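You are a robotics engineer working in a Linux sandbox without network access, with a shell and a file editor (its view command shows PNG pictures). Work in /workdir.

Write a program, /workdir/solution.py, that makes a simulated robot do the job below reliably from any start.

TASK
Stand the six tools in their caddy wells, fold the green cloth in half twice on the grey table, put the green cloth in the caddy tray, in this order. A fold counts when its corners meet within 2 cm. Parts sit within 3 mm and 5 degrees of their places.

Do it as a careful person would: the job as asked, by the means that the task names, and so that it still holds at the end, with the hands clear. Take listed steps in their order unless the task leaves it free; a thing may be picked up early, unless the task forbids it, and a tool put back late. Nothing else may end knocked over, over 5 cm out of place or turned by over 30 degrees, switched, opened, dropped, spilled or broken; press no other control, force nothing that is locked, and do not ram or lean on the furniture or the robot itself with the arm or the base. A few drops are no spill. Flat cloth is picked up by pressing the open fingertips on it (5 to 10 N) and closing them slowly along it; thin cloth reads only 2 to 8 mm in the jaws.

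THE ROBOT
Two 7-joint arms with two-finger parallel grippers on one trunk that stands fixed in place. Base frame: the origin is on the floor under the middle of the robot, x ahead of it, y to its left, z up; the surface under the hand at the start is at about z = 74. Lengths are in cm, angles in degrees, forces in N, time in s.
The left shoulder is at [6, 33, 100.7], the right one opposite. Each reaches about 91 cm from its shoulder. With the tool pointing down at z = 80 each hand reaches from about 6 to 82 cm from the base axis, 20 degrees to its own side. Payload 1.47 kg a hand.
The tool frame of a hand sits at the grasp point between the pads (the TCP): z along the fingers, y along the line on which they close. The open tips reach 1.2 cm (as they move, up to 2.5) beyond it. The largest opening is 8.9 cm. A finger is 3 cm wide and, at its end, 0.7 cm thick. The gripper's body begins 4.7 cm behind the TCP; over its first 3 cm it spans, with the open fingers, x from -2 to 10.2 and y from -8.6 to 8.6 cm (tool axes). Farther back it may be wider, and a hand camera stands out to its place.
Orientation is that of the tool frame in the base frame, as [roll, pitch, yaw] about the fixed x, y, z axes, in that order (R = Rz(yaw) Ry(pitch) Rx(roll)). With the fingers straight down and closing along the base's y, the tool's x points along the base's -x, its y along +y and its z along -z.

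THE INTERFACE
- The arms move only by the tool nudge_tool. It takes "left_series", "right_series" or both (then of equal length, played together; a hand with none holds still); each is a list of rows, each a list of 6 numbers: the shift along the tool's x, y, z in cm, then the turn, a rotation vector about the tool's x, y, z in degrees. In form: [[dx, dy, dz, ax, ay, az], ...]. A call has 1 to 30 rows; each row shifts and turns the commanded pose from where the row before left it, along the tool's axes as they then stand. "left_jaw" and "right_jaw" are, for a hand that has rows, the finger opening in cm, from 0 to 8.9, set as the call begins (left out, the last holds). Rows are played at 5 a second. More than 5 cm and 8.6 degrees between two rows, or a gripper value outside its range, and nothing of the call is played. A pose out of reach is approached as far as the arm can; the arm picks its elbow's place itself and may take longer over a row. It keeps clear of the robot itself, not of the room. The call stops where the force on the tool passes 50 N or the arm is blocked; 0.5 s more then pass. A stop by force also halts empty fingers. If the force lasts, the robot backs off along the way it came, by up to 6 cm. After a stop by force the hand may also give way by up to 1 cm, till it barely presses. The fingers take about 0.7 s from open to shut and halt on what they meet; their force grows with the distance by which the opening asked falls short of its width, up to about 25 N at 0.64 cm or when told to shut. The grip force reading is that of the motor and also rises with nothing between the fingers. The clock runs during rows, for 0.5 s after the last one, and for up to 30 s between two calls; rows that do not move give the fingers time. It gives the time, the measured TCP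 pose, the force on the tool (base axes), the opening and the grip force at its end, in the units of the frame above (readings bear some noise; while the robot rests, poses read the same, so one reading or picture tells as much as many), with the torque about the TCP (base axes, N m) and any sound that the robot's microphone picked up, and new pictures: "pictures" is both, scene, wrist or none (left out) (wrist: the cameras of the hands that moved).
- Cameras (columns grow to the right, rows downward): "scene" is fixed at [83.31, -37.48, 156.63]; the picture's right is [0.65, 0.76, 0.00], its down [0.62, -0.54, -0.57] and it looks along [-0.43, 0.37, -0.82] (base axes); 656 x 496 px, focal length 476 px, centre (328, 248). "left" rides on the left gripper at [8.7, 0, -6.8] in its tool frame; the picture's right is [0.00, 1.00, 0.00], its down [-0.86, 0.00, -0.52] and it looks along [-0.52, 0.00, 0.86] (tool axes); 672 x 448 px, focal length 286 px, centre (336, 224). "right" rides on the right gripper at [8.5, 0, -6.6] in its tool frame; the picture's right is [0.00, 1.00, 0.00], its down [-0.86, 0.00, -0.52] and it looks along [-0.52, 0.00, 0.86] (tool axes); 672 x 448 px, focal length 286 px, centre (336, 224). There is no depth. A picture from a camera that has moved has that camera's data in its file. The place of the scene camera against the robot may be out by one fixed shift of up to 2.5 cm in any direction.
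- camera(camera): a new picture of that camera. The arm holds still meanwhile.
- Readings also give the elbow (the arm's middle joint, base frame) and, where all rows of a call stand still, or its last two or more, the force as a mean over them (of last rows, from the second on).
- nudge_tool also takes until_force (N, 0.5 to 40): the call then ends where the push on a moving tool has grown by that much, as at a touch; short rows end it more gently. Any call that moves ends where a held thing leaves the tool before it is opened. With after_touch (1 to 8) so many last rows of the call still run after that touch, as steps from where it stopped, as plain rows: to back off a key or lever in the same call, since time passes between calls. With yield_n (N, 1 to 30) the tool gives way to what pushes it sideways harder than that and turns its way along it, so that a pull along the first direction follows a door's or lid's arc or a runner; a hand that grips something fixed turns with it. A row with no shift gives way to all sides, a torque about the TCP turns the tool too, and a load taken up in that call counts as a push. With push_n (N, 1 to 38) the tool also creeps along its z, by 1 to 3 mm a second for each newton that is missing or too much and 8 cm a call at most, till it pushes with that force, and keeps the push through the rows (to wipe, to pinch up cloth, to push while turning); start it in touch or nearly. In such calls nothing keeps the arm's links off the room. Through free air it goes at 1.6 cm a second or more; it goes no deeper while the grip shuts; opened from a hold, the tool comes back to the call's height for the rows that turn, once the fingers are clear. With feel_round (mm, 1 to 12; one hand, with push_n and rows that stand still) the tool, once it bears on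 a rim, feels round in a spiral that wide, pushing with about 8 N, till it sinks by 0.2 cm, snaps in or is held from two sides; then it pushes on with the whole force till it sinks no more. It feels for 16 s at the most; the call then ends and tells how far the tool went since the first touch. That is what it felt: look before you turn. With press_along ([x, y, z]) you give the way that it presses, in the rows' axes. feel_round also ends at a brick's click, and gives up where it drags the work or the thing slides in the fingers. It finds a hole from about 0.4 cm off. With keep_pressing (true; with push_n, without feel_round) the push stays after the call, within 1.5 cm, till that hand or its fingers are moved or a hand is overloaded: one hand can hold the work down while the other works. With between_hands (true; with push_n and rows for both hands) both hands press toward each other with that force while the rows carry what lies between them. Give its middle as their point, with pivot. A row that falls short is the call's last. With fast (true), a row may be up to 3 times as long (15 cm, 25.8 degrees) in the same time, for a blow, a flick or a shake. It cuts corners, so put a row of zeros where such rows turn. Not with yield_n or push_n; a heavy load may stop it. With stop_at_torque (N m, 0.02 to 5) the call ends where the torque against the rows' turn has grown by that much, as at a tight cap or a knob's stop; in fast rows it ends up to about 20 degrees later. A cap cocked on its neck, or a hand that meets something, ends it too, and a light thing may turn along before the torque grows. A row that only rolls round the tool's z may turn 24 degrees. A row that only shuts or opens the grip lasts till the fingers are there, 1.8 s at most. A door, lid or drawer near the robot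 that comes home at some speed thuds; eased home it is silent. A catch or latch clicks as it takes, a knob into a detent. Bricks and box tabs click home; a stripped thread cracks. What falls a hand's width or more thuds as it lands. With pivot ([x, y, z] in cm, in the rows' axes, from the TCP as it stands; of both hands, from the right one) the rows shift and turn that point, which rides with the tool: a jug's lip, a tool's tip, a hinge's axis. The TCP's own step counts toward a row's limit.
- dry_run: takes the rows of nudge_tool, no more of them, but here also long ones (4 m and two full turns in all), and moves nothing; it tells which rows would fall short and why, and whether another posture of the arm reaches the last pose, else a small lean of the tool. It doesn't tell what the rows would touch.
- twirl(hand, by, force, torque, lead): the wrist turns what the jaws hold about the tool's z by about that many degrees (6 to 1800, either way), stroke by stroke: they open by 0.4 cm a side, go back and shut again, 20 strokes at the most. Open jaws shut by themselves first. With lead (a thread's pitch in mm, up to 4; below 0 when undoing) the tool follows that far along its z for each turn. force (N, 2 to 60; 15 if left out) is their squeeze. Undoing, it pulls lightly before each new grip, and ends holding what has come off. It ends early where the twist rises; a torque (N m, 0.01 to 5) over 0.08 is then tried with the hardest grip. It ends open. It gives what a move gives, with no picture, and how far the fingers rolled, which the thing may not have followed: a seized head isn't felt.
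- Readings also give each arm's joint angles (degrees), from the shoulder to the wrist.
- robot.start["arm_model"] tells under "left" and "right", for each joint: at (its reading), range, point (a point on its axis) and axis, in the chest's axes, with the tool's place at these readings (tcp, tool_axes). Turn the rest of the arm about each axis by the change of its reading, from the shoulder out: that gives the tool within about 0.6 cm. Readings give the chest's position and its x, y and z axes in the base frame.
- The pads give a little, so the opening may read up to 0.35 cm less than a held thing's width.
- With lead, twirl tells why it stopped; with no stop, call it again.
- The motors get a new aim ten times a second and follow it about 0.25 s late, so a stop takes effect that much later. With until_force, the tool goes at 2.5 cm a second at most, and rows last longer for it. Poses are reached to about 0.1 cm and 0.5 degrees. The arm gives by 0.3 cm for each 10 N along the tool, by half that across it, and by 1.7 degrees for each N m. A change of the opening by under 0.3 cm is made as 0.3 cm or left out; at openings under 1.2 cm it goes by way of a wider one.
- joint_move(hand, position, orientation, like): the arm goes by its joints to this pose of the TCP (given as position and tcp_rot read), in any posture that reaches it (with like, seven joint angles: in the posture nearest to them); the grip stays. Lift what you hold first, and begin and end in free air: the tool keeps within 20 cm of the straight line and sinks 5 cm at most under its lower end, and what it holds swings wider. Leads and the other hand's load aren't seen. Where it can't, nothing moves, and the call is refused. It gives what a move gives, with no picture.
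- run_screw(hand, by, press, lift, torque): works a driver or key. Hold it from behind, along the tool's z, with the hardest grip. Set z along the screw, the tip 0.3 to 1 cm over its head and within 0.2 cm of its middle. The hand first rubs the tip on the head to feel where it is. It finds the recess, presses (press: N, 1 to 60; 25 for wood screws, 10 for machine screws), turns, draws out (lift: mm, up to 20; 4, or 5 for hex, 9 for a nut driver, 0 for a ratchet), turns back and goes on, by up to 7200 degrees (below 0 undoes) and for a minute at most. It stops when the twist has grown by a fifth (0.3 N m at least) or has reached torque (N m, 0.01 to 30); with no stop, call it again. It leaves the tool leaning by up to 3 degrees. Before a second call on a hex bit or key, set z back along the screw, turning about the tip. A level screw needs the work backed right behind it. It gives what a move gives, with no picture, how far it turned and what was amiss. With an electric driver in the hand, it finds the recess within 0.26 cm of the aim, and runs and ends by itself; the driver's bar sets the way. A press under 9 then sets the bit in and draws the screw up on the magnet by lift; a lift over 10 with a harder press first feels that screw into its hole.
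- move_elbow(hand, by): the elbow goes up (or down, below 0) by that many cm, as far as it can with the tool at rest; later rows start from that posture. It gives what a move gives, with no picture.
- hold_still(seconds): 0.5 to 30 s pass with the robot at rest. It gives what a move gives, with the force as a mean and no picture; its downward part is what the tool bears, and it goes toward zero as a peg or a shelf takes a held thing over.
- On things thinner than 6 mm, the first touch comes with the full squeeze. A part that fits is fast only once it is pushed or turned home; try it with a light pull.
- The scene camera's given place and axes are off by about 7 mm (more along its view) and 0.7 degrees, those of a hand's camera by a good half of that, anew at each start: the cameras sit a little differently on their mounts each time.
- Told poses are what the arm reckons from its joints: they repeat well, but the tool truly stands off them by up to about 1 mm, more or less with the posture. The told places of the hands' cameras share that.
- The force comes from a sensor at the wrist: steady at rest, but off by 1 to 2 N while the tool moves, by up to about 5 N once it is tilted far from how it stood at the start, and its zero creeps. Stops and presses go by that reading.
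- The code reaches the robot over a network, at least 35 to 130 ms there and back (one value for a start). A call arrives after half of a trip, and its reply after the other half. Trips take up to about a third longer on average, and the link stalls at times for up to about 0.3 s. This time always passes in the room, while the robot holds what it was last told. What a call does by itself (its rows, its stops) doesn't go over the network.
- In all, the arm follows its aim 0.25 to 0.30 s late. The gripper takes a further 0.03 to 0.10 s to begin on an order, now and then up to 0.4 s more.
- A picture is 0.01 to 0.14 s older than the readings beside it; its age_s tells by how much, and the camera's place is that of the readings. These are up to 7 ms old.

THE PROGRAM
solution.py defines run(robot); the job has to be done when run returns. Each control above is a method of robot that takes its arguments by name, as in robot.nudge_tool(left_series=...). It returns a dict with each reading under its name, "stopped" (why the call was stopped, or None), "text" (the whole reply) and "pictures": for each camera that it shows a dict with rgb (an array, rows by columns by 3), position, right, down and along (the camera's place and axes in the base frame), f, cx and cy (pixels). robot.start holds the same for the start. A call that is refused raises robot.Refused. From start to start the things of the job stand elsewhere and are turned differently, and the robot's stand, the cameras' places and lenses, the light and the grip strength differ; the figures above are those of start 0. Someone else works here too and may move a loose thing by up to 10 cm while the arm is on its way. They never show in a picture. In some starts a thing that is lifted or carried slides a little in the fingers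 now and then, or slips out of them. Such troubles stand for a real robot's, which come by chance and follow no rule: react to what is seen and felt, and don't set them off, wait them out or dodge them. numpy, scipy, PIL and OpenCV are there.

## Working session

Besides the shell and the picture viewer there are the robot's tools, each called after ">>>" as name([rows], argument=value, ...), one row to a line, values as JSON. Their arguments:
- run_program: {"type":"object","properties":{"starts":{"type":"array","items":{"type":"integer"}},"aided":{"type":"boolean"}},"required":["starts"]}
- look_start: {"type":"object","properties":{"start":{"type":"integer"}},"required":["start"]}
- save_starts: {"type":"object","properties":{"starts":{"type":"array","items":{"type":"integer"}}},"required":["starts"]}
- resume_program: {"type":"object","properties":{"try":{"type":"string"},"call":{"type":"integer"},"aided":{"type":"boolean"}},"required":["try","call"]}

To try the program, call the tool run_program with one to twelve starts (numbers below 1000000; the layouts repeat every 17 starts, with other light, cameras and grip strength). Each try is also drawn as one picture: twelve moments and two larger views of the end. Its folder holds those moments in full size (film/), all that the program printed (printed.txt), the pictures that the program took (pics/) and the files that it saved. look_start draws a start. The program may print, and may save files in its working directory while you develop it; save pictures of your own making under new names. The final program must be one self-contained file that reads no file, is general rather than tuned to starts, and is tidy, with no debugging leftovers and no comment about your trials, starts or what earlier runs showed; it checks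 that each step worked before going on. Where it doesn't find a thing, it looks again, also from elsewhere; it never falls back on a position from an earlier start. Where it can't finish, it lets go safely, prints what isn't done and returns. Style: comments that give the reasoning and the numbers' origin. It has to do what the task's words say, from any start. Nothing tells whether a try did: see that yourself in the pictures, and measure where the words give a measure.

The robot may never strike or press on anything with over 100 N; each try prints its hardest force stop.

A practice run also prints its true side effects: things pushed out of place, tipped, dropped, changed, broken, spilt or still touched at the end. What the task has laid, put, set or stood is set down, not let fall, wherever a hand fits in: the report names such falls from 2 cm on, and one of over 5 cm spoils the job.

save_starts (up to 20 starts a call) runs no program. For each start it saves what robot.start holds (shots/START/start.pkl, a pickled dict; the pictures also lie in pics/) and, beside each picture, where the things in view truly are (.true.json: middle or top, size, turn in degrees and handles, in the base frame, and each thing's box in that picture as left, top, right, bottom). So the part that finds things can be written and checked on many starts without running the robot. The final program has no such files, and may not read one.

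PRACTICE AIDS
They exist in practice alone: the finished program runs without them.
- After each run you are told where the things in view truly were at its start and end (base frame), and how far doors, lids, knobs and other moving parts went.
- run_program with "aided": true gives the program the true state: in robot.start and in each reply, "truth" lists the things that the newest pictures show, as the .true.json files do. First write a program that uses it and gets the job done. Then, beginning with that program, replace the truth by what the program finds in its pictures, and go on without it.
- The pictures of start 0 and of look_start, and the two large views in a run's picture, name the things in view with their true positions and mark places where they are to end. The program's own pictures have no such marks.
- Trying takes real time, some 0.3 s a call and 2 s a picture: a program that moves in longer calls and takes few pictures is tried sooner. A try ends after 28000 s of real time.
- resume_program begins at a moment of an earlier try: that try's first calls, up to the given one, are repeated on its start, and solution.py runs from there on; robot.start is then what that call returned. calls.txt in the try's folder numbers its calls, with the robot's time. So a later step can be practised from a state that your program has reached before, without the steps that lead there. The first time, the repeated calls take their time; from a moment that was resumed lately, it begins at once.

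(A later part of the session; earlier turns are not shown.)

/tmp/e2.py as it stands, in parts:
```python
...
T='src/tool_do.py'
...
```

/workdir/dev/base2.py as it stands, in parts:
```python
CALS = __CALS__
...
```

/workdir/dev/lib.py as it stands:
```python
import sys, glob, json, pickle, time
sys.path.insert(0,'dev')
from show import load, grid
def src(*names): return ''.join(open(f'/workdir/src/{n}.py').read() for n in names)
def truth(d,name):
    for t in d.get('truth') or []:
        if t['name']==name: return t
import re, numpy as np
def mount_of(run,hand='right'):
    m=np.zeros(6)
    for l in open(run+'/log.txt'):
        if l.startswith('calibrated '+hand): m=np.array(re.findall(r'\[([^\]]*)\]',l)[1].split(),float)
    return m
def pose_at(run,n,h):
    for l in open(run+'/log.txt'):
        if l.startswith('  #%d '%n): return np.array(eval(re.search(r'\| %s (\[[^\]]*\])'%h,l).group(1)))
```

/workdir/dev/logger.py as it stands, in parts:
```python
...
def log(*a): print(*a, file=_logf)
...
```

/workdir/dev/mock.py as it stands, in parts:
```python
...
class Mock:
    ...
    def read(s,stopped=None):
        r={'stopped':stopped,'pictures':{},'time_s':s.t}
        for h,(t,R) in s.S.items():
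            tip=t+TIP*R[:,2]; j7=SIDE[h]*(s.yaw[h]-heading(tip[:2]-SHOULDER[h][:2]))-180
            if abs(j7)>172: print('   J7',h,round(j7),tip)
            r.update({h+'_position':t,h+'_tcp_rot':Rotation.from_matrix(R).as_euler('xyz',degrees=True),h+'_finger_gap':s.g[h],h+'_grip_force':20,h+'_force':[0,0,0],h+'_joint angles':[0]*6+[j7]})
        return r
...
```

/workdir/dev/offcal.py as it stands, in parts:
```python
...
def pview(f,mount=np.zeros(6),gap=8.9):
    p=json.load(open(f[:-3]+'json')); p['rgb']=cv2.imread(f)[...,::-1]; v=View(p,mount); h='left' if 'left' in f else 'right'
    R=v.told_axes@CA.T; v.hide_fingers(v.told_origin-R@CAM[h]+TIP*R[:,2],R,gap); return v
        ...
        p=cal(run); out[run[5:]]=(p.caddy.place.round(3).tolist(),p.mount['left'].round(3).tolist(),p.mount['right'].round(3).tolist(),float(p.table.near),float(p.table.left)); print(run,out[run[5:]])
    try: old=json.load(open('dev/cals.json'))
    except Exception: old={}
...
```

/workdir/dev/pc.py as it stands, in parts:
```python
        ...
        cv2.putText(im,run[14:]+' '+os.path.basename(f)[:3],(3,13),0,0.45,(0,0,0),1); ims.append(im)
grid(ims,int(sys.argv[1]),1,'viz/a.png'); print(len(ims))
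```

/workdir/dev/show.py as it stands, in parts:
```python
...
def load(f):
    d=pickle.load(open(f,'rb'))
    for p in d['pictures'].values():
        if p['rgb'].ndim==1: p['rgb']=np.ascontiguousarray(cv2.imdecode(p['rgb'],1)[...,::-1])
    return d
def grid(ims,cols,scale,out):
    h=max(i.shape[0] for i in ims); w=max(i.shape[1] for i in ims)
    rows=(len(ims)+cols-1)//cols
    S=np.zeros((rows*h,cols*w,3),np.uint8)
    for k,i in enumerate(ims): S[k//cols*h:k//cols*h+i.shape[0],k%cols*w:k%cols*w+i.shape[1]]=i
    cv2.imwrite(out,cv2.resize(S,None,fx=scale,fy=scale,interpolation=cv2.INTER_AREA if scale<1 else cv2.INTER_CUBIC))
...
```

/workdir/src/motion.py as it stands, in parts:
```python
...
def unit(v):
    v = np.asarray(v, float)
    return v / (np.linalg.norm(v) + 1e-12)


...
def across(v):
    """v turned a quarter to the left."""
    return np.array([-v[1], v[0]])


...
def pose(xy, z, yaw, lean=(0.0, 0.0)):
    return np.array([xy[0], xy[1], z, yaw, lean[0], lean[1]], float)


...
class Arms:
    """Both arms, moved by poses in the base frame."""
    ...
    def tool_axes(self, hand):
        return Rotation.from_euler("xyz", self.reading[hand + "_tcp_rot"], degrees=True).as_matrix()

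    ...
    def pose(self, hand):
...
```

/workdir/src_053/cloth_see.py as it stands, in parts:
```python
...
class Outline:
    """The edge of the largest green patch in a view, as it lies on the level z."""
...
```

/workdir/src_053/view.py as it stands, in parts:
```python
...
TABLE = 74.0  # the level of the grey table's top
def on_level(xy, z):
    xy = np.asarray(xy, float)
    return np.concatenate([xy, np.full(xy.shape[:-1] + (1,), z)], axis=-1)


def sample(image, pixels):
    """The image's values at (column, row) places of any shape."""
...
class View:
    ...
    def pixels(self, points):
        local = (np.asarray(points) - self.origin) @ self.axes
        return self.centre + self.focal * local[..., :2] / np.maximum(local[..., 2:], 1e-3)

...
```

```bash
cd /workdir; for r in runs/054_start301 runs/055_start304; do grep "^\*\*\|^  #\|END\|CRASH" $r/log.txt | cut -c1-170 | awk '/^  #/{split($0,a,"|"); s=$1" "$3" "$4" "substr(a[2],1,52); next} {print $0 "   <" s}' | cut -c1-210; done
```

```text
** restored 053_start301   <
** sides 1 [30.67 15.59 31.37 15.61] [0.08 0.14 0.55 0.09] [0.  0.2 0.9] [-0.3  0.1  0.9]   <#1 w3 t459.7  r [31.4, -53.05, 103.99, -180.13, 17.9, -0.23] 19 F
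** z98        (0.3 0.3 1.6) (0.2 0.1 1.1) (0.1 0.3 0.8) z74.1 max 1.7 g 8.84 12   <#12 w59 t489.2  r [39.31, -55.46, 98.03, -180.05, 18.0, -0.3] 22 F[
** sides 2 [15.82 15.98 16.15 15.79] [0.16 0.39 0.26 0.2 ] [0.3 0.3 1.6] [0.2 0.1 1.1] [0.1 0.3 0.8] max 1.7   <#12 w59 t489.2  r [39.31, -55.46, 98.03, -180.05, 18.0, -0.3] 22 F[
** z85        (0.3 0.3 1.6) (0.2 0.1 1.1) (0.1 0.3 0.8) z74.1 max 1.7 g 0.00 13   <#13 w63 t494.3  r [51.67, -58.92, 84.97, -313.5, 0.0, -0.0] 22 F[0.
** z76        (0.3 0.3 1.6) (0.2 0.1 1.1) (0.1 0.3 0.8) z74.1 max 1.7 g 0.00 14   <#14 w67 t498.3  r [51.8, -59.03, 76.5, -313.5, 0.0, -0.0] 6 F[0.3, 
** z74        (0.2 0.3 0.4) (0.2 0.2 0.3) (0.2 0.3 0.1) z74.1 max 0.5 g 0.00 15   <#15 w73 t500.4  r [51.85, -59.0, 74.44, -313.5, 0.0, -0.0] 7 F[0.1,
** z74        (0.2 0.3 0.3) (0.2 0.2 0.2) (0.2 0.3 0.1) z74.1 max 0.5 g 0.00 16   <#16 w80 t501.9  r [51.88, -59.03, 74.36, -313.5, 0.15, -0.14] 4 F[-
** z78        (0.3 0.3 1.4) (0.1 0.2 0.8) (0.1 0.3 0.5) z74.1 max 1.5 g 0.00 17   <#17 w85 t503.1  r [51.8, -58.98, 77.8, -313.5, 0.0, -0.0] 3 F[0.4, 
** z98        (0.3 0.3 1.4) (0.1 0.2 0.8) (0.1 0.3 0.5) z74.1 max 1.5 g 8.88 18   <#18 w89 t508.6  r [39.25, -53.19, 98.01, -179.88, 18.1, 0.13] 24 F[
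** sides 2 [15.91 15.9  16.16 15.75] [0.16 0.34 0.24 0.2 ] [0.3 0.3 1.4] [0.1 0.2 0.8] [0.1 0.3 0.5] max 1.5   <#18 w89 t508.6  r [39.25, -53.19, 98.01, -179.88, 18.1, 0.13] 24 F[
** z85        (0.3 0.3 1.4) (0.1 0.2 0.8) (0.1 0.3 0.5) z74.1 max 1.5 g 5.97 19   <#19 w92 t511.5  r [45.97, -53.73, 84.99, -134.1, -0.14, -0.0] 11 F[
** z77        (0.3 0.3 1.4) (0.1 0.2 0.8) (0.1 0.3 0.5) z74.1 max 1.5 g 5.97 20   <#20 w96 t515.5  r [45.94, -53.71, 76.53, -134.1, -0.14, -0.0] 6 F[0
** z74        (0.5 0.4 1.5) (0.2 0.2 0.8) (0.2 0.4 0.5) z74.1 max 1.6 g 6.01 21   <#21 w103 t517.8  r [45.99, -53.74, 73.98, -134.1, -0.14, -0.0] 8 F[-
** z74        (0.5 0.4 1.5) (0.2 0.2 0.8) (0.2 0.4 0.5) z74.1 max 1.6 g 6.01 22   <#22 w107 t518.7  r [45.95, -53.76, 73.98, -134.1, 0.0, -0.0] 1 F[0.6
** z74        (0.2 0.8 2.4) (-0.1 0.6 1.6) (-0.1 0.6 1.2) z72.8 max 2.5 g 6.01 23   <#23 w139 t524.9  r [30.48, -55.58, 73.97, -269.4, 0.3, 0.2] 28 F[1.0
** z78        (0.0 0.7 2.4) (-0.2 0.5 1.6) (-0.2 0.5 1.2) z72.7 max 2.5 g 5.97 24   <#24 w142 t526.2  r [30.32, -55.56, 77.75, -269.4, 0.1, 0.2] 3 F[-0.1
** z98        (0.0 0.7 2.4) (-0.2 0.5 1.6) (-0.2 0.5 1.2) z72.7 max 2.5 g 8.88 25   <#25 w146 t530.4  r [24.52, -55.4, 97.95, -180.23, 18.1, -0.27] 18 F[
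** sides 2 [15.92 15.74 16.09 15.8 ] [0.23 0.34 0.17 0.19] [0.  0.7 2.4] [-0.2  0.5  1.6] [-0.2  0.5  1.2] max 2.5   <#25 w146 t530.4  r [24.52, -55.4, 97.95, -180.23, 18.1, -0.27] 18 F[
** z88        (0.0 0.7 2.4) (-0.2 0.5 1.6) (-0.2 0.5 1.2) z72.7 max 2.5 g 5.97 28   <#28 w154 t539.9  r [30.3, -55.95, 88.15, -269.08, 9.9, -0.04] 15 F[-
** z78        (0.0 0.7 2.4) (-0.2 0.5 1.6) (-0.2 0.5 1.2) z72.7 max 2.5 g 5.97 29   <#29 w158 t542.6  r [20.39, -56.04, 78.1, -268.87, 67.98, 1.47] 9 F[0
** z77        tool [-0.7  1.7 -3.2] [-0.2  2.2 -3.1] [-0.3  2.6 -3.2] [ 0.   2.9 -2.7] max 1.5 g 6.01 30   <#30 w166 t547.8  r [24.62, -56.0, 76.58, -269.04, 68.09, 1.4] 10 F[0
** z76        tool [-0.6  0.6 -3.1] [-0.2  1.  -3. ] [-0.3  1.3 -3. ] [ 0.1  1.7 -2.7] max 1.3 g 3.70 31   <#31 w169 t548.6  r [24.09, -55.99, 75.68, -269.04, 68.19, 1.4] 1 F[0
** z75        tool [-0.6 -0.5 -3. ] [-0.2 -0.2 -2.9] [-0.3  0.3 -2.9] [ 0.1  0.7 -2.6] max 1.4 g 1.49 32   <#32 w173 t550.0  r [23.56, -56.07, 74.64, -268.83, 67.69, 1.25] 1 F[
** z74        tool [-0.4 -0.2 -3.1] [-0.1 -0.1 -3.1] [-0.2  0.1 -2.9] [ 0.1  0.2 -2.7] max 0.8 g 0.49 33   <#33 w177 t551.2  r [23.55, -55.9, 74.34, -268.76, 69.0, 0.85] 3 F[0.
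** z107       tool [-0.5 -0.2 -2.9] [-0.2 -0.1 -2.8] [-0.3  0.  -2.9] [ 0.1  0.1 -2.7] max 0.7 g 0.43 34   <#34 w198 t555.9  r [37.59, -56.16, 106.85, -269.4, -0.6, 0.29] 20 F[
** z107       tool [-0.8 -0.1 -3. ] [-0.4 -0.1 -2.8] [-0.5  0.1 -2.9] [ 0.5  0.2 -2.8] max 1.4 g 0.43 36   <#36 w225 t563.5  r [39.28, -18.69, 107.27, -95.1, -0.2, 0.02] 30 F[0
** z97        tool [-0.9 -0.2 -2.9] [-0.5 -0.1 -2.8] [-0.6  0.1 -2.8] [ 0.6  0.1 -2.8] max 1.6 g 0.43 37   <#37 w244 t567.9  r [31.91, -15.04, 97.26, -33.4, -0.06, -0.08] 19 F[
** z77        tool [-0.9 -0.1 -3. ] [-0.5 -0.  -2.9] [-0.6  0.  -2.9] [ 0.6  0.1 -2.7] max 1.5 g 0.43 38   <#38 w276 t573.4  r [45.6, 5.51, 76.95, -33.4, -0.14, -0.03] 24 F[-0.
** z77        tool [-1.  -0.8 -2.6] [-0.5 -0.3 -2.5] [-0.6  0.2 -2.8] [ 0.5  0.8 -2.6] max 2.2 g 1.85 39   <#39 w280 t574.5  r [45.6, 5.51, 76.95, -33.4, -0.06, -0.08] 1 F[-0.2
** z88        (1.7 0.2 1.4) (1.1 0.1 0.9) (0.9 0.4 0.6) z74.5 max 2.2 g 1.85 40   <#40 w286 t576.9  r [47.27, 7.71, 87.9, -33.8, -0.36, 0.36] 9 F[0.0, 
** z98        (1.7 0.2 1.4) (1.1 0.1 0.9) (0.9 0.4 0.6) z74.5 max 2.2 g 8.88 42   <#42 w292 t584.0  r [36.0, -0.08, 98.05, -179.82, 18.1, -0.04] 23 F[0
** z104       (1.7 0.2 1.4) (1.1 0.1 0.9) (0.9 0.4 0.6) z74.5 max 2.2 g 8.88 43   <#43 w293 t585.5  r [36.15, 0.79, 103.97, -180.22, 18.1, -0.16] 4 F[-
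** z110       (1.7 0.2 1.4) (1.1 0.1 0.9) (0.9 0.4 0.6) z74.5 max 2.2 g 8.88 44   <#44 w295 t587.0  r [36.07, 0.74, 110.02, -179.68, 18.1, 0.2] 4 F[-0.
** sides 2 [16.06 16.08 16.2  16.08] [0.24 0.61 0.24 0.29] [1.7 0.2 1.4] [1.1 0.1 0.9] [0.9 0.4 0.6] max 2.2   <#44 w295 t587.0  r [36.07, 0.74, 110.02, -179.68, 18.1, 0.2] 4 F[-0.
** z110       (1.7 0.2 1.4) (1.1 0.1 0.9) (0.9 0.4 0.6) z74.5 max 2.2 g 8.88 45   <#45 w298 t591.7  r [36.06, 0.73, 110.0, -179.7, 18.1, 0.09] 20 F[-0.
** pat 1.6 8 4 -0.7250650070286513 [  47.46    8.81   74.4  -216.02    0.     -0.  ]   <#45 w298 t591.7  r [36.06, 0.73, 110.0, -179.7, 18.1, 0.09] 20 F[-0.
** z75        (1.5 0.3 0.2) (1.0 0.1 0.1) (0.8 0.4 0.0) z74.5 max 1.5 g 0.00 49   <#49 w313 t599.8  r [47.52, 8.93, 74.72, -215.9, 0.14, 0.02] 4 F[-1.4
** z78        (1.7 0.3 1.4) (1.1 0.0 0.9) (0.8 0.4 0.5) z74.5 max 2.2 g 0.00 50   <#50 w318 t601.1  r [47.41, 8.8, 78.26, -216.0, -0.06, -0.08] 3 F[0.0
** z78        (1.7 0.3 1.4) (1.1 0.0 0.9) (0.8 0.4 0.5) z74.5 max 2.2 g 0.00 51   <#51 w321 t603.7  r [47.4, 8.83, 78.3, -215.9, -0.06, -0.08] 10 F[0.1
** pat 3.0 15 25 -0.00027252529479993015 [  46.73    7.78   74.4  -216.27    0.     -0.  ]   <#51 w321 t603.7  r [47.4, 8.83, 78.3, -215.9, -0.06, -0.08] 10 F[0.1
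** z75        (1.5 0.4 0.4) (1.0 0.1 0.3) (0.8 0.5 0.2) z74.5 max 1.6 g 0.00 55   <#55 w353 t614.5  r [47.03, 8.04, 74.7, -215.9, 0.55, 0.59] 25 F[-1.3
** z78        (1.7 0.3 1.4) (1.0 0.1 0.9) (0.8 0.5 0.5) z74.5 max 2.2 g 0.00 56   <#56 w358 t615.7  r [46.79, 7.77, 77.67, -216.0, 0.18, 0.24] 3 F[-0.1
** z78        (1.7 0.3 1.4) (1.0 0.1 0.9) (0.8 0.5 0.5) z74.5 max 2.2 g 0.00 57   <#57 w361 t618.4  r [46.79, 7.8, 77.68, -215.9, 0.09, 0.3] 10 F[-0.2,
** restored 053_start304   <
** sides 1 [31.33 16.02 30.61 15.99] [0.24 0.41 0.24 0.13] [-0.1  0.2  1.5] [-1.4 -0.4  0.3]   <#3 w6 t433.4  r [25.87, -52.59, 116.02, -179.72, 18.2, -0.01] 4 F
** z98        (-0.1 1.3 0.8) (-0.0 1.2 0.2) (-0.2 1.4 0.0) z74.1 max 1.5 g 8.88 14   <#14 w50 t462.6  r [33.97, -55.11, 98.06, -179.62, 18.2, 0.03] 23 F[
** sides 2 [16.38 15.87 16.02 15.99] [0.71 0.13 0.45 0.03] [-0.2  1.3  0.8] [-0.1  1.2  0.2] [-0.3  1.4  0. ] max 1.5   <#14 w50 t462.6  r [33.97, -55.11, 98.06, -179.62, 18.2, 0.03] 23 F[
** z85        (-0.1 1.3 0.8) (-0.0 1.2 0.2) (-0.2 1.4 0.0) z74.1 max 1.5 g 0.00 15   <#15 w53 t467.8  r [46.39, -58.81, 84.94, -314.0, -0.29, 0.14] 22 F[
** z77        (-0.1 1.3 0.8) (-0.0 1.2 0.2) (-0.2 1.4 0.0) z74.1 max 1.5 g 0.00 16   <#16 w57 t471.9  r [46.57, -58.85, 76.51, -314.0, 0.14, 0.14] 6 F[0.
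** z74        (-0.2 1.4 0.4) (-0.1 1.4 0.3) (-0.3 1.4 0.1) z74.0 max 1.5 g 0.00 17   <#17 w61 t474.0  r [46.55, -58.91, 74.38, -313.9, 0.08, -0.35] 7 F[0
** z74        (-0.1 1.4 0.4) (-0.0 1.4 0.2) (-0.2 1.4 0.1) z74.0 max 1.5 g 0.00 18   <#18 w64 t475.5  r [46.59, -58.94, 74.3, -314.0, 0.15, -0.42] 4 F[-1
** z78        (-0.1 1.4 0.6) (-0.0 1.4 0.2) (-0.2 1.4 0.0) z74.1 max 1.5 g 0.00 19   <#19 w67 t476.8  r [46.53, -58.85, 77.86, -314.0, 0.08, -0.35] 3 F[0
** z98        (-0.1 1.4 0.6) (-0.0 1.4 0.2) (-0.2 1.4 0.0) z74.1 max 1.5 g 8.83 20   <#20 w70 t482.4  r [34.0, -52.52, 98.1, -180.17, 18.0, 0.14] 24 F[0.
** sides 2 [16.32 15.84 16.07 15.99] [0.69 0.18 0.46 0.06] [-0.2  1.4  0.6] [-0.1  1.4  0.2] [-0.3  1.4  0. ] max 1.5   <#20 w70 t482.4  r [34.0, -52.52, 98.1, -180.17, 18.0, 0.14] 24 F[0.
** z85        (-0.1 1.4 0.6) (-0.0 1.4 0.2) (-0.2 1.4 0.0) z74.1 max 1.5 g 5.97 21   <#21 w73 t485.3  r [40.85, -53.41, 84.98, -134.0, -0.21, -0.22] 11 F
** z76        (-0.1 1.4 0.6) (-0.0 1.4 0.2) (-0.2 1.4 0.0) z74.1 max 1.5 g 5.97 22   <#22 w76 t489.5  r [40.81, -53.34, 76.49, -134.0, -0.0, 0.14] 6 F[0.
** z74        (-0.1 1.5 0.9) (-0.0 1.4 0.2) (-0.2 1.4 0.0) z74.1 max 1.8 g 5.97 23   <#23 w81 t491.8  r [40.84, -53.37, 73.97, -133.9, 0.07, 0.07] 8 F[0.
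** z74        (-0.1 1.5 0.9) (-0.0 1.4 0.2) (-0.2 1.4 0.0) z74.1 max 1.8 g 5.97 24   <#24 w85 t492.7  r [40.84, -53.37, 73.95, -133.9, 0.07, 0.07] 1 F[-0
** z74        (-0.1 1.5 1.2) (-0.1 1.3 0.0) (-0.3 1.4 -0.2) z73.6 max 1.9 g 5.99 25   <#25 w109 t499.0  r [25.46, -55.49, 73.9, -270.1, -0.0, -0.3] 28 F[1.
** z78        (-0.1 1.6 0.9) (-0.0 1.3 -0.1) (-0.2 1.4 -0.3) z73.6 max 1.8 g 5.97 26   <#26 w112 t500.3  r [25.32, -55.48, 77.79, -270.1, 0.1, -0.4] 3 F[0.2
** z98        (-0.1 1.6 0.9) (-0.0 1.3 -0.1) (-0.2 1.4 -0.3) z73.6 max 1.8 g 8.83 27   <#27 w115 t504.8  r [19.55, -55.68, 98.02, -179.85, 18.0, 0.34] 19 F[
** sides 2 [16.19 15.74 16.01 16.07] [0.73 0.17 0.33 0.02] [0.1 0.2 1.2] [ 0.2 -1.3  0.3] [ 0.1 -0.   0.2] max 1.8   <#27 w115 t504.8  r [19.55, -55.68, 98.02, -179.85, 18.0, 0.34] 19 F[
** z88        (-0.1 1.6 0.9) (-0.0 1.3 -0.1) (-0.2 1.4 -0.3) z73.6 max 1.8 g 5.97 30   <#30 w122 t513.9  r [25.26, -55.14, 88.1, -269.51, 10.0, 0.19] 15 F[0
** z78        (-0.1 1.6 0.9) (-0.0 1.3 -0.1) (-0.2 1.4 -0.3) z73.6 max 1.8 g 5.97 31   <#31 w125 t516.5  r [15.27, -55.22, 78.15, -269.84, 68.3, 0.45] 9 F[0
** z77        tool [ 0.1  2.3 -3.5] [ 0.1  2.7 -3.3] [ 0.3  2.8 -3.3] [ 1.1  2.8 -2.1] max 1.8 g 5.97 32   <#32 w130 t521.7  r [19.71, -55.14, 76.53, -268.9, 67.59, 0.92] 10 F[
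** z76        tool [-0.   1.1 -3.3] [ 0.1  1.6 -3.1] [ 0.3  1.6 -3.2] [ 1.1  1.6 -1.9] max 1.8 g 3.65 33   <#33 w134 t523.1  r [19.1, -55.21, 75.61, -269.74, 68.1, 0.57] 1 F[0.
** z75        tool [-0.   0.1 -3.2] [ 0.1  0.4 -3. ] [ 0.3  0.6 -3.1] [ 1.   0.6 -1.8] max 1.8 g 1.43 34   <#34 w137 t524.0  r [18.56, -55.19, 74.66, -269.7, 67.9, 0.36] 1 F[0.
** z74        tool [-0.  -0.2 -3.1] [ 0.1  0.  -3. ] [ 0.3  0.1 -3.1] [ 1.1  0.1 -1.8] max 1.7 g 0.49 35   <#35 w142 t525.3  r [18.53, -55.18, 74.31, -269.13, 68.5, 0.53] 3 F[1
** z107       tool [-0.1 -0.2 -3.1] [ 0.   0.  -3.1] [ 0.3  0.1 -3.2] [ 1.   0.1 -2. ] max 1.6 g 0.43 36   <#36 w160 t530.1  r [32.37, -55.28, 106.8, -269.4, -0.6, 0.29] 20 F[0
** z107       tool [-0.3 -0.2 -3.1] [-0.1 -0.2 -3.1] [ 0.7  0.  -3.2] [ 1.3  0.  -2. ] max 2.0 g 0.43 38   <#38 w193 t537.9  r [33.31, -2.78, 107.16, -115.7, 0.18, -0.09] 30 F[
** z97        tool [-0.4 -0.2 -3.1] [-0.1 -0.1 -3.1] [ 0.8  0.  -3.2] [ 1.4  0.  -2. ] max 2.1 g 0.43 39   <#39 w204 t542.2  r [20.43, 16.72, 97.13, -80.4, 0.07, 0.21] 18 F[0.2
** z76        tool [-0.3 -0.2 -3.1] [-0.1 -0.1 -3.1] [ 0.9  0.  -3.2] [ 1.6  0.  -2.1] max 2.1 g 0.43 40   <#40 w222 t548.0  r [44.98, 20.8, 75.98, -80.72, -9.64, -1.78] 25 F[0
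** z76        tool [-0.3 -0.1 -3.3] [-0.   0.7 -3.1] [ 0.8  0.6 -3.2] [ 1.5  0.7 -2. ] max 2.4 g 1.84 41   <#41 w227 t549.1  r [44.99, 20.8, 75.98, -80.72, -9.64, -1.78] 1 F[0.
** z88        (0.9 1.1 1.0) (0.6 1.0 0.2) (-0.1 0.7 0.3) z74.5 max 1.8 g 1.84 42   <#42 w232 t551.6  r [47.14, 21.27, 87.88, -80.48, -8.93, 0.03] 9 F[-0
** z98        (0.9 1.1 1.0) (0.6 1.0 0.2) (-0.1 0.7 0.3) z74.5 max 1.8 g 8.88 44   <#44 w237 t558.2  r [32.03, 19.74, 98.07, -179.93, 18.1, -0.17] 19 F[
** sides 2 [16.46 16.03 16.17 15.95] [0.15 0.54 0.36 0.16] [0.9 1.1 1. ] [-0.2  0.7  0.3] [0.6 1.  0.2] max 1.8   <#44 w237 t558.2  r [32.03, 19.74, 98.07, -179.93, 18.1, -0.17] 19 F[
** z98        (0.9 1.1 1.0) (0.6 1.0 0.2) (-0.1 0.7 0.3) z74.5 max 1.8 g 8.88 45   <#45 w240 t563.0  r [32.02, 19.74, 98.06, -179.95, 18.0, -0.27] 20 F[
** pat 1.6 8 4 -2.747244225226704 [ 46.93  22.21  74.4  -79.55  -0.     0.  ]   <#45 w240 t563.0  r [32.02, 19.74, 98.06, -179.95, 18.0, -0.27] 20 F[
** z75        (0.9 1.0 0.4) (0.7 1.0 0.2) (-0.2 0.6 0.1) z74.4 max 1.4 g 0.00 49   <#49 w255 t573.0  r [47.02, 22.35, 74.65, -79.6, 0.26, 0.25] 4 F[-0.2
** z78        (1.0 1.0 1.0) (0.8 1.0 0.2) (-0.1 0.7 0.3) z74.5 max 1.7 g 0.00 50   <#50 w260 t574.3  r [46.98, 22.22, 78.04, -79.6, 0.08, 0.12] 3 F[0.3,
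** z78        (1.0 1.0 1.0) (0.8 1.0 0.2) (-0.1 0.7 0.3) z74.5 max 1.7 g 0.00 51   <#51 w263 t577.0  r [46.97, 22.23, 78.05, -79.6, 0.08, 0.12] 10 F[0.1
** pat 3.0 15 25 -0.8019598824728681 [ 45.65  21.97  74.4  -79.8   -0.     0.  ]   <#51 w263 t577.0  r [46.97, 22.23, 78.05, -79.6, 0.08, 0.12] 10 F[0.1
** z75        (1.0 1.0 0.9) (0.7 1.1 0.2) (-0.1 0.7 0.4) z74.5 max 1.7 g 0.00 55   <#55 w294 t588.0  r [45.88, 22.3, 74.64, -79.8, 0.31, 0.56] 25 F[-1.1
** z77        (0.9 1.1 1.0) (0.7 1.1 0.2) (-0.2 0.7 0.3) z74.5 max 1.8 g 0.00 56   <#56 w299 t589.4  r [45.64, 21.98, 77.35, -79.8, -0.23, 0.16] 3 F[0.2
** z77        (0.9 1.1 1.0) (0.7 1.1 0.2) (-0.2 0.7 0.3) z74.5 max 1.8 g 0.00 57   <#57 w301 t592.0  r [45.63, 21.99, 77.33, -79.8, -0.23, 0.16] 10 F[0.
```

```bash
cd /workdir && cat > dev/a_sh.py <<'EOF'
from lib import *
exec(src('motion')); np.set_printoptions(precision=1,suppress=True,linewidth=200)
for run in sorted(glob.glob('runs/04[0-9]_*')+glob.glob('runs/05[0-2]_*')):
    try: L=open(run+'/log.txt').read().split('\n')
    except Exception: continue
    g=None; table=None
    for i,l in enumerate(L):
        if l.startswith('== fold2'):
            n=int(l.split()[-1]); 
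            try: T=truth(load(f'{run}/r{n:03d}.pkl'),'green cloth')
            except Exception: continue
            if g is None: table=table or T
            elif len(g)==2:
                (d0,n0),(d1,n1)=g; out=[]
                for d in (d0,d1):
                    a=Arms(type('R',(),{'start':d})); C=np.array(truth(d,'green cloth')['own_corners']); out.append((a.pose('right'),(C-a.pose('right')[:3])@a.tool_axes('right'),a.tool_axes('right')))
                up=np.sign(out[0][2][2,1]); o=np.argsort(-up*out[0][1][:,1]); t,b=o[0],o[3]
                def rel(T):
                    C=np.array(T['own_corners']); w=unit(C[:,:2].mean(0)-T['centre'][:2]); e=C[t]-C[b]; return np.array([e[:2]@-across(w),-e[:2]@w,e[2]])
                C=np.array(T['own_corners']); w=unit(C[:,:2].mean(0)-T['centre'][:2])
                e0,e1=[(c[t]-c[b])*(-1,1,1) for _,c,_ in out]
                print(run[5:],'dyaw %4.0f'%(out[1][0][3]-out[0][0][3]),'lean %3.0f'%(-out[1][0][4:]@w),'z %.1f'%(out[1][0][2]-74.4),'| table',rel(table),'grip',e0[[0,2]],'laid',e1[[0,2]],'tray',rel(T),' dx %.1f'%(e1[0]-e0[0]),'total',(rel(T)-rel(table))[:2]*(-1,1))
                g=None; table=None
        if l.startswith('** gripped 4'): n=int(l.split()[-1]); g=[(load(f'{run}/r{n:03d}.pkl'),n)]
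        if l.startswith('** laid') and g:
            try: n=int(l.split()[-1]); g.append((load(f'{run}/r{n:03d}.pkl'),n))
            except Exception: g=None
        if l.startswith('== spread'): g=None; table=None
EOF
python3 dev/a_sh.py
```

```text
049_start102 dyaw  222 lean  -0 z 2.5 | table [-1.   0.7  1.1] grip [-1.   0.2] laid [-0.8  0.5] tray [-0.6  1.3  0.5]  dx 0.2 total [-0.3  0.6]
049_start103 dyaw   96 lean   0 z 2.4 | table [-0.3  0.3  0.5] grip [-0.  -0.1] laid [0.4 0.2] tray [-1.  -2.3 -0.4]  dx 0.4 total [ 0.7 -2.5]
049_start104 dyaw  130 lean   0 z 2.3 | table [-0.6 -0.   1.1] grip [ 0.1 -0.4] laid [ 0.6 -0.1] tray [-1.2 -1.4  0.1]  dx 0.5 total [ 0.5 -1.4]
049_start105 dyaw  138 lean  -0 z 2.4 | table [-0.4  0.1  0.7] grip [-0.4 -0.1] laid [0.1 0.1] tray [-0.1 -1.6 -1.4]  dx 0.5 total [-0.3 -1.7]
049_start107 dyaw  226 lean  -0 z 2.5 | table [-0.6 -1.   0.9] grip [-0.4 -1.3] laid [ 0.5 -1. ] tray [-0.3  1.   0.2]  dx 0.9 total [-0.3  2. ]
049_start109 dyaw  132 lean  -0 z 2.4 | table [ 0.1 -0.5  1.1] grip [ 0.2 -1. ] laid [ 0.7 -0.7] tray [-0.7 -2.5 -1.1]  dx 0.5 total [ 0.7 -2. ]
049_start111 dyaw  105 lean  -0 z 2.6 | table [-1.  -0.7  1.4] grip [-0.7 -1.4] laid [-0.5 -1.3] tray [-0.7 -0.1  1.4]  dx 0.2 total [-0.3  0.6]
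049_start114 dyaw   55 lean   0 z 2.4 | table [-0.7 -0.4  0.9] grip [-0.8 -0.5] laid [-0.6 -0.3] tray [ 0.4 -1.7 -0.9]  dx 0.2 total [-1.  -1.3]
049_start115 dyaw  113 lean  -0 z 2.4 | table [0.6 0.  1.6] grip [ 0.8 -0.5] laid [ 1.3 -0.1] tray [1.4 1.4 1. ]  dx 0.5 total [-0.8  1.3]
049_start116 dyaw  150 lean   0 z 2.4 | table [-1.3 -1.5  1.5] grip [-1.4 -1.9] laid [-0.8 -1.6] tray [-0.8  0.2  1.5]  dx 0.6 total [-0.5  1.7]
049_start118 dyaw  186 lean   0 z 2.3 | table [-0.   0.2  0.8] grip [0.5 0. ] laid [1.2 0.2] tray [0.6 1.5 0.5]  dx 0.7 total [-0.6  1.2]
052_start202 dyaw  190 lean  10 z 1.7 | table [-0.3 -0.6  1.2] grip [-0.1 -1. ] laid [ 0.5 -0.8] tray [0.1 0.3 0.9]  dx 0.6 total [-0.4  0.9]
052_start203 dyaw  186 lean  10 z 1.6 | table [-0.5 -0.8  0.9] grip [-0.4 -1.7] laid [ 0.4 -1.5] tray [-0.   0.1  0.9]  dx 0.8 total [-0.5  0.9]
052_start204 dyaw  224 lean  10 z 1.6 | table [ 0.3 -0.8  1.4] grip [ 0.2 -1.2] laid [ 1.1 -1. ] tray [ 0.7 -0.   0.9]  dx 0.9 total [-0.4  0.7]
052_start205 dyaw    7 lean  40 z 2.0 | table [-0.6  0.2  2.4] grip [-0.7 -0.7] laid [-0.7 -0.6] tray [-0.2  0.8  1.6]  dx 0.0 total [-0.4  0.6]
052_start206 dyaw   42 lean  40 z 2.2 | table [ 0.2 -1.   0.5] grip [ 0.3 -1.8] laid [ 0.5 -1.6] tray [ 0.3 -0.2  0.6]  dx 0.1 total [-0.1  0.8]
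052_start207 dyaw   50 lean  39 z 2.3 | table [-0.3 -0.7  0.4] grip [-0.4 -1.3] laid [-0.2 -1.2] tray [ 0.1 -0.1  0.5]  dx 0.2 total [-0.4  0.6]
052_start208 dyaw  142 lean  40 z 2.1 | table [ 0.3 -0.1  0.5] grip [ 0.4 -0.4] laid [ 0.9 -0.4] tray [0.7 0.5 0.5]  dx 0.5 total [-0.4  0.6]
052_start209 dyaw  226 lean  30 z 1.7 | table [-0.5 -1.1  1.3] grip [-0.4 -1.3] laid [ 0.6 -1.1] tray [ 0.6 -0.3  1.1]  dx 1.0 total [-1.   0.8]
052_start210 dyaw   77 lean  40 z 2.3 | table [-0.  -0.8  1. ] grip [ 0.  -1.3] laid [ 0.3 -1.2] tray [ 0.2 -0.3  0.9]  dx 0.3 total [-0.2  0.6]
052_start211 dyaw   42 lean  40 z 2.2 | table [ 0.7 -0.3  1.3] grip [ 0.8 -0.6] laid [ 0.9 -0.4] tray [0.7 0.4 0.9]  dx 0.1 total [-0.   0.7]
```

```bash
cd /workdir && cat > dev/looks.py <<'EOF'
"""looks.py COLS run ... : the top views of the cloth in an unlogged run"""
from offcal import *
import os
S=int(os.environ.get('S',200)); ims=[]; CALS=json.load(open('dev/cals.json'))
for run in sys.argv[2:]:
    for f in sorted(glob.glob(f'runs/{run}/pics/*_right.png')):
        p=json.load(open(f[:-3]+'json'))
        if p['along'][2]>-0.95 or abs(p['right'][1]+1)>0.01 or int(os.path.basename(f)[:3])<90: continue
        v=pview(f,np.array(CALS[run][2])); o=Outline(v,TABLE+.2)
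        if o.area<40: continue
        g=np.arange(S)/S*44-22; P=np.stack(np.meshgrid(-g,-g,indexing='ij'),-1)+o.middle
        im=np.clip(sample(v.rgb,v.pixels(on_level(P,TABLE+.2)))[...,::-1]*170,0,255).astype(np.uint8).copy()
        cv2.putText(im,run[9:]+' '+os.path.basename(f)[:3]+' %d'%o.area,(3,13),0,0.45,(0,0,0),1); ims.append(im)
grid(ims,int(sys.argv[1]),1,'viz/a.png'); print(len(ims))
EOF
S=190 python3 dev/looks.py 9 053_start305 053_start307
```

```text
62
```

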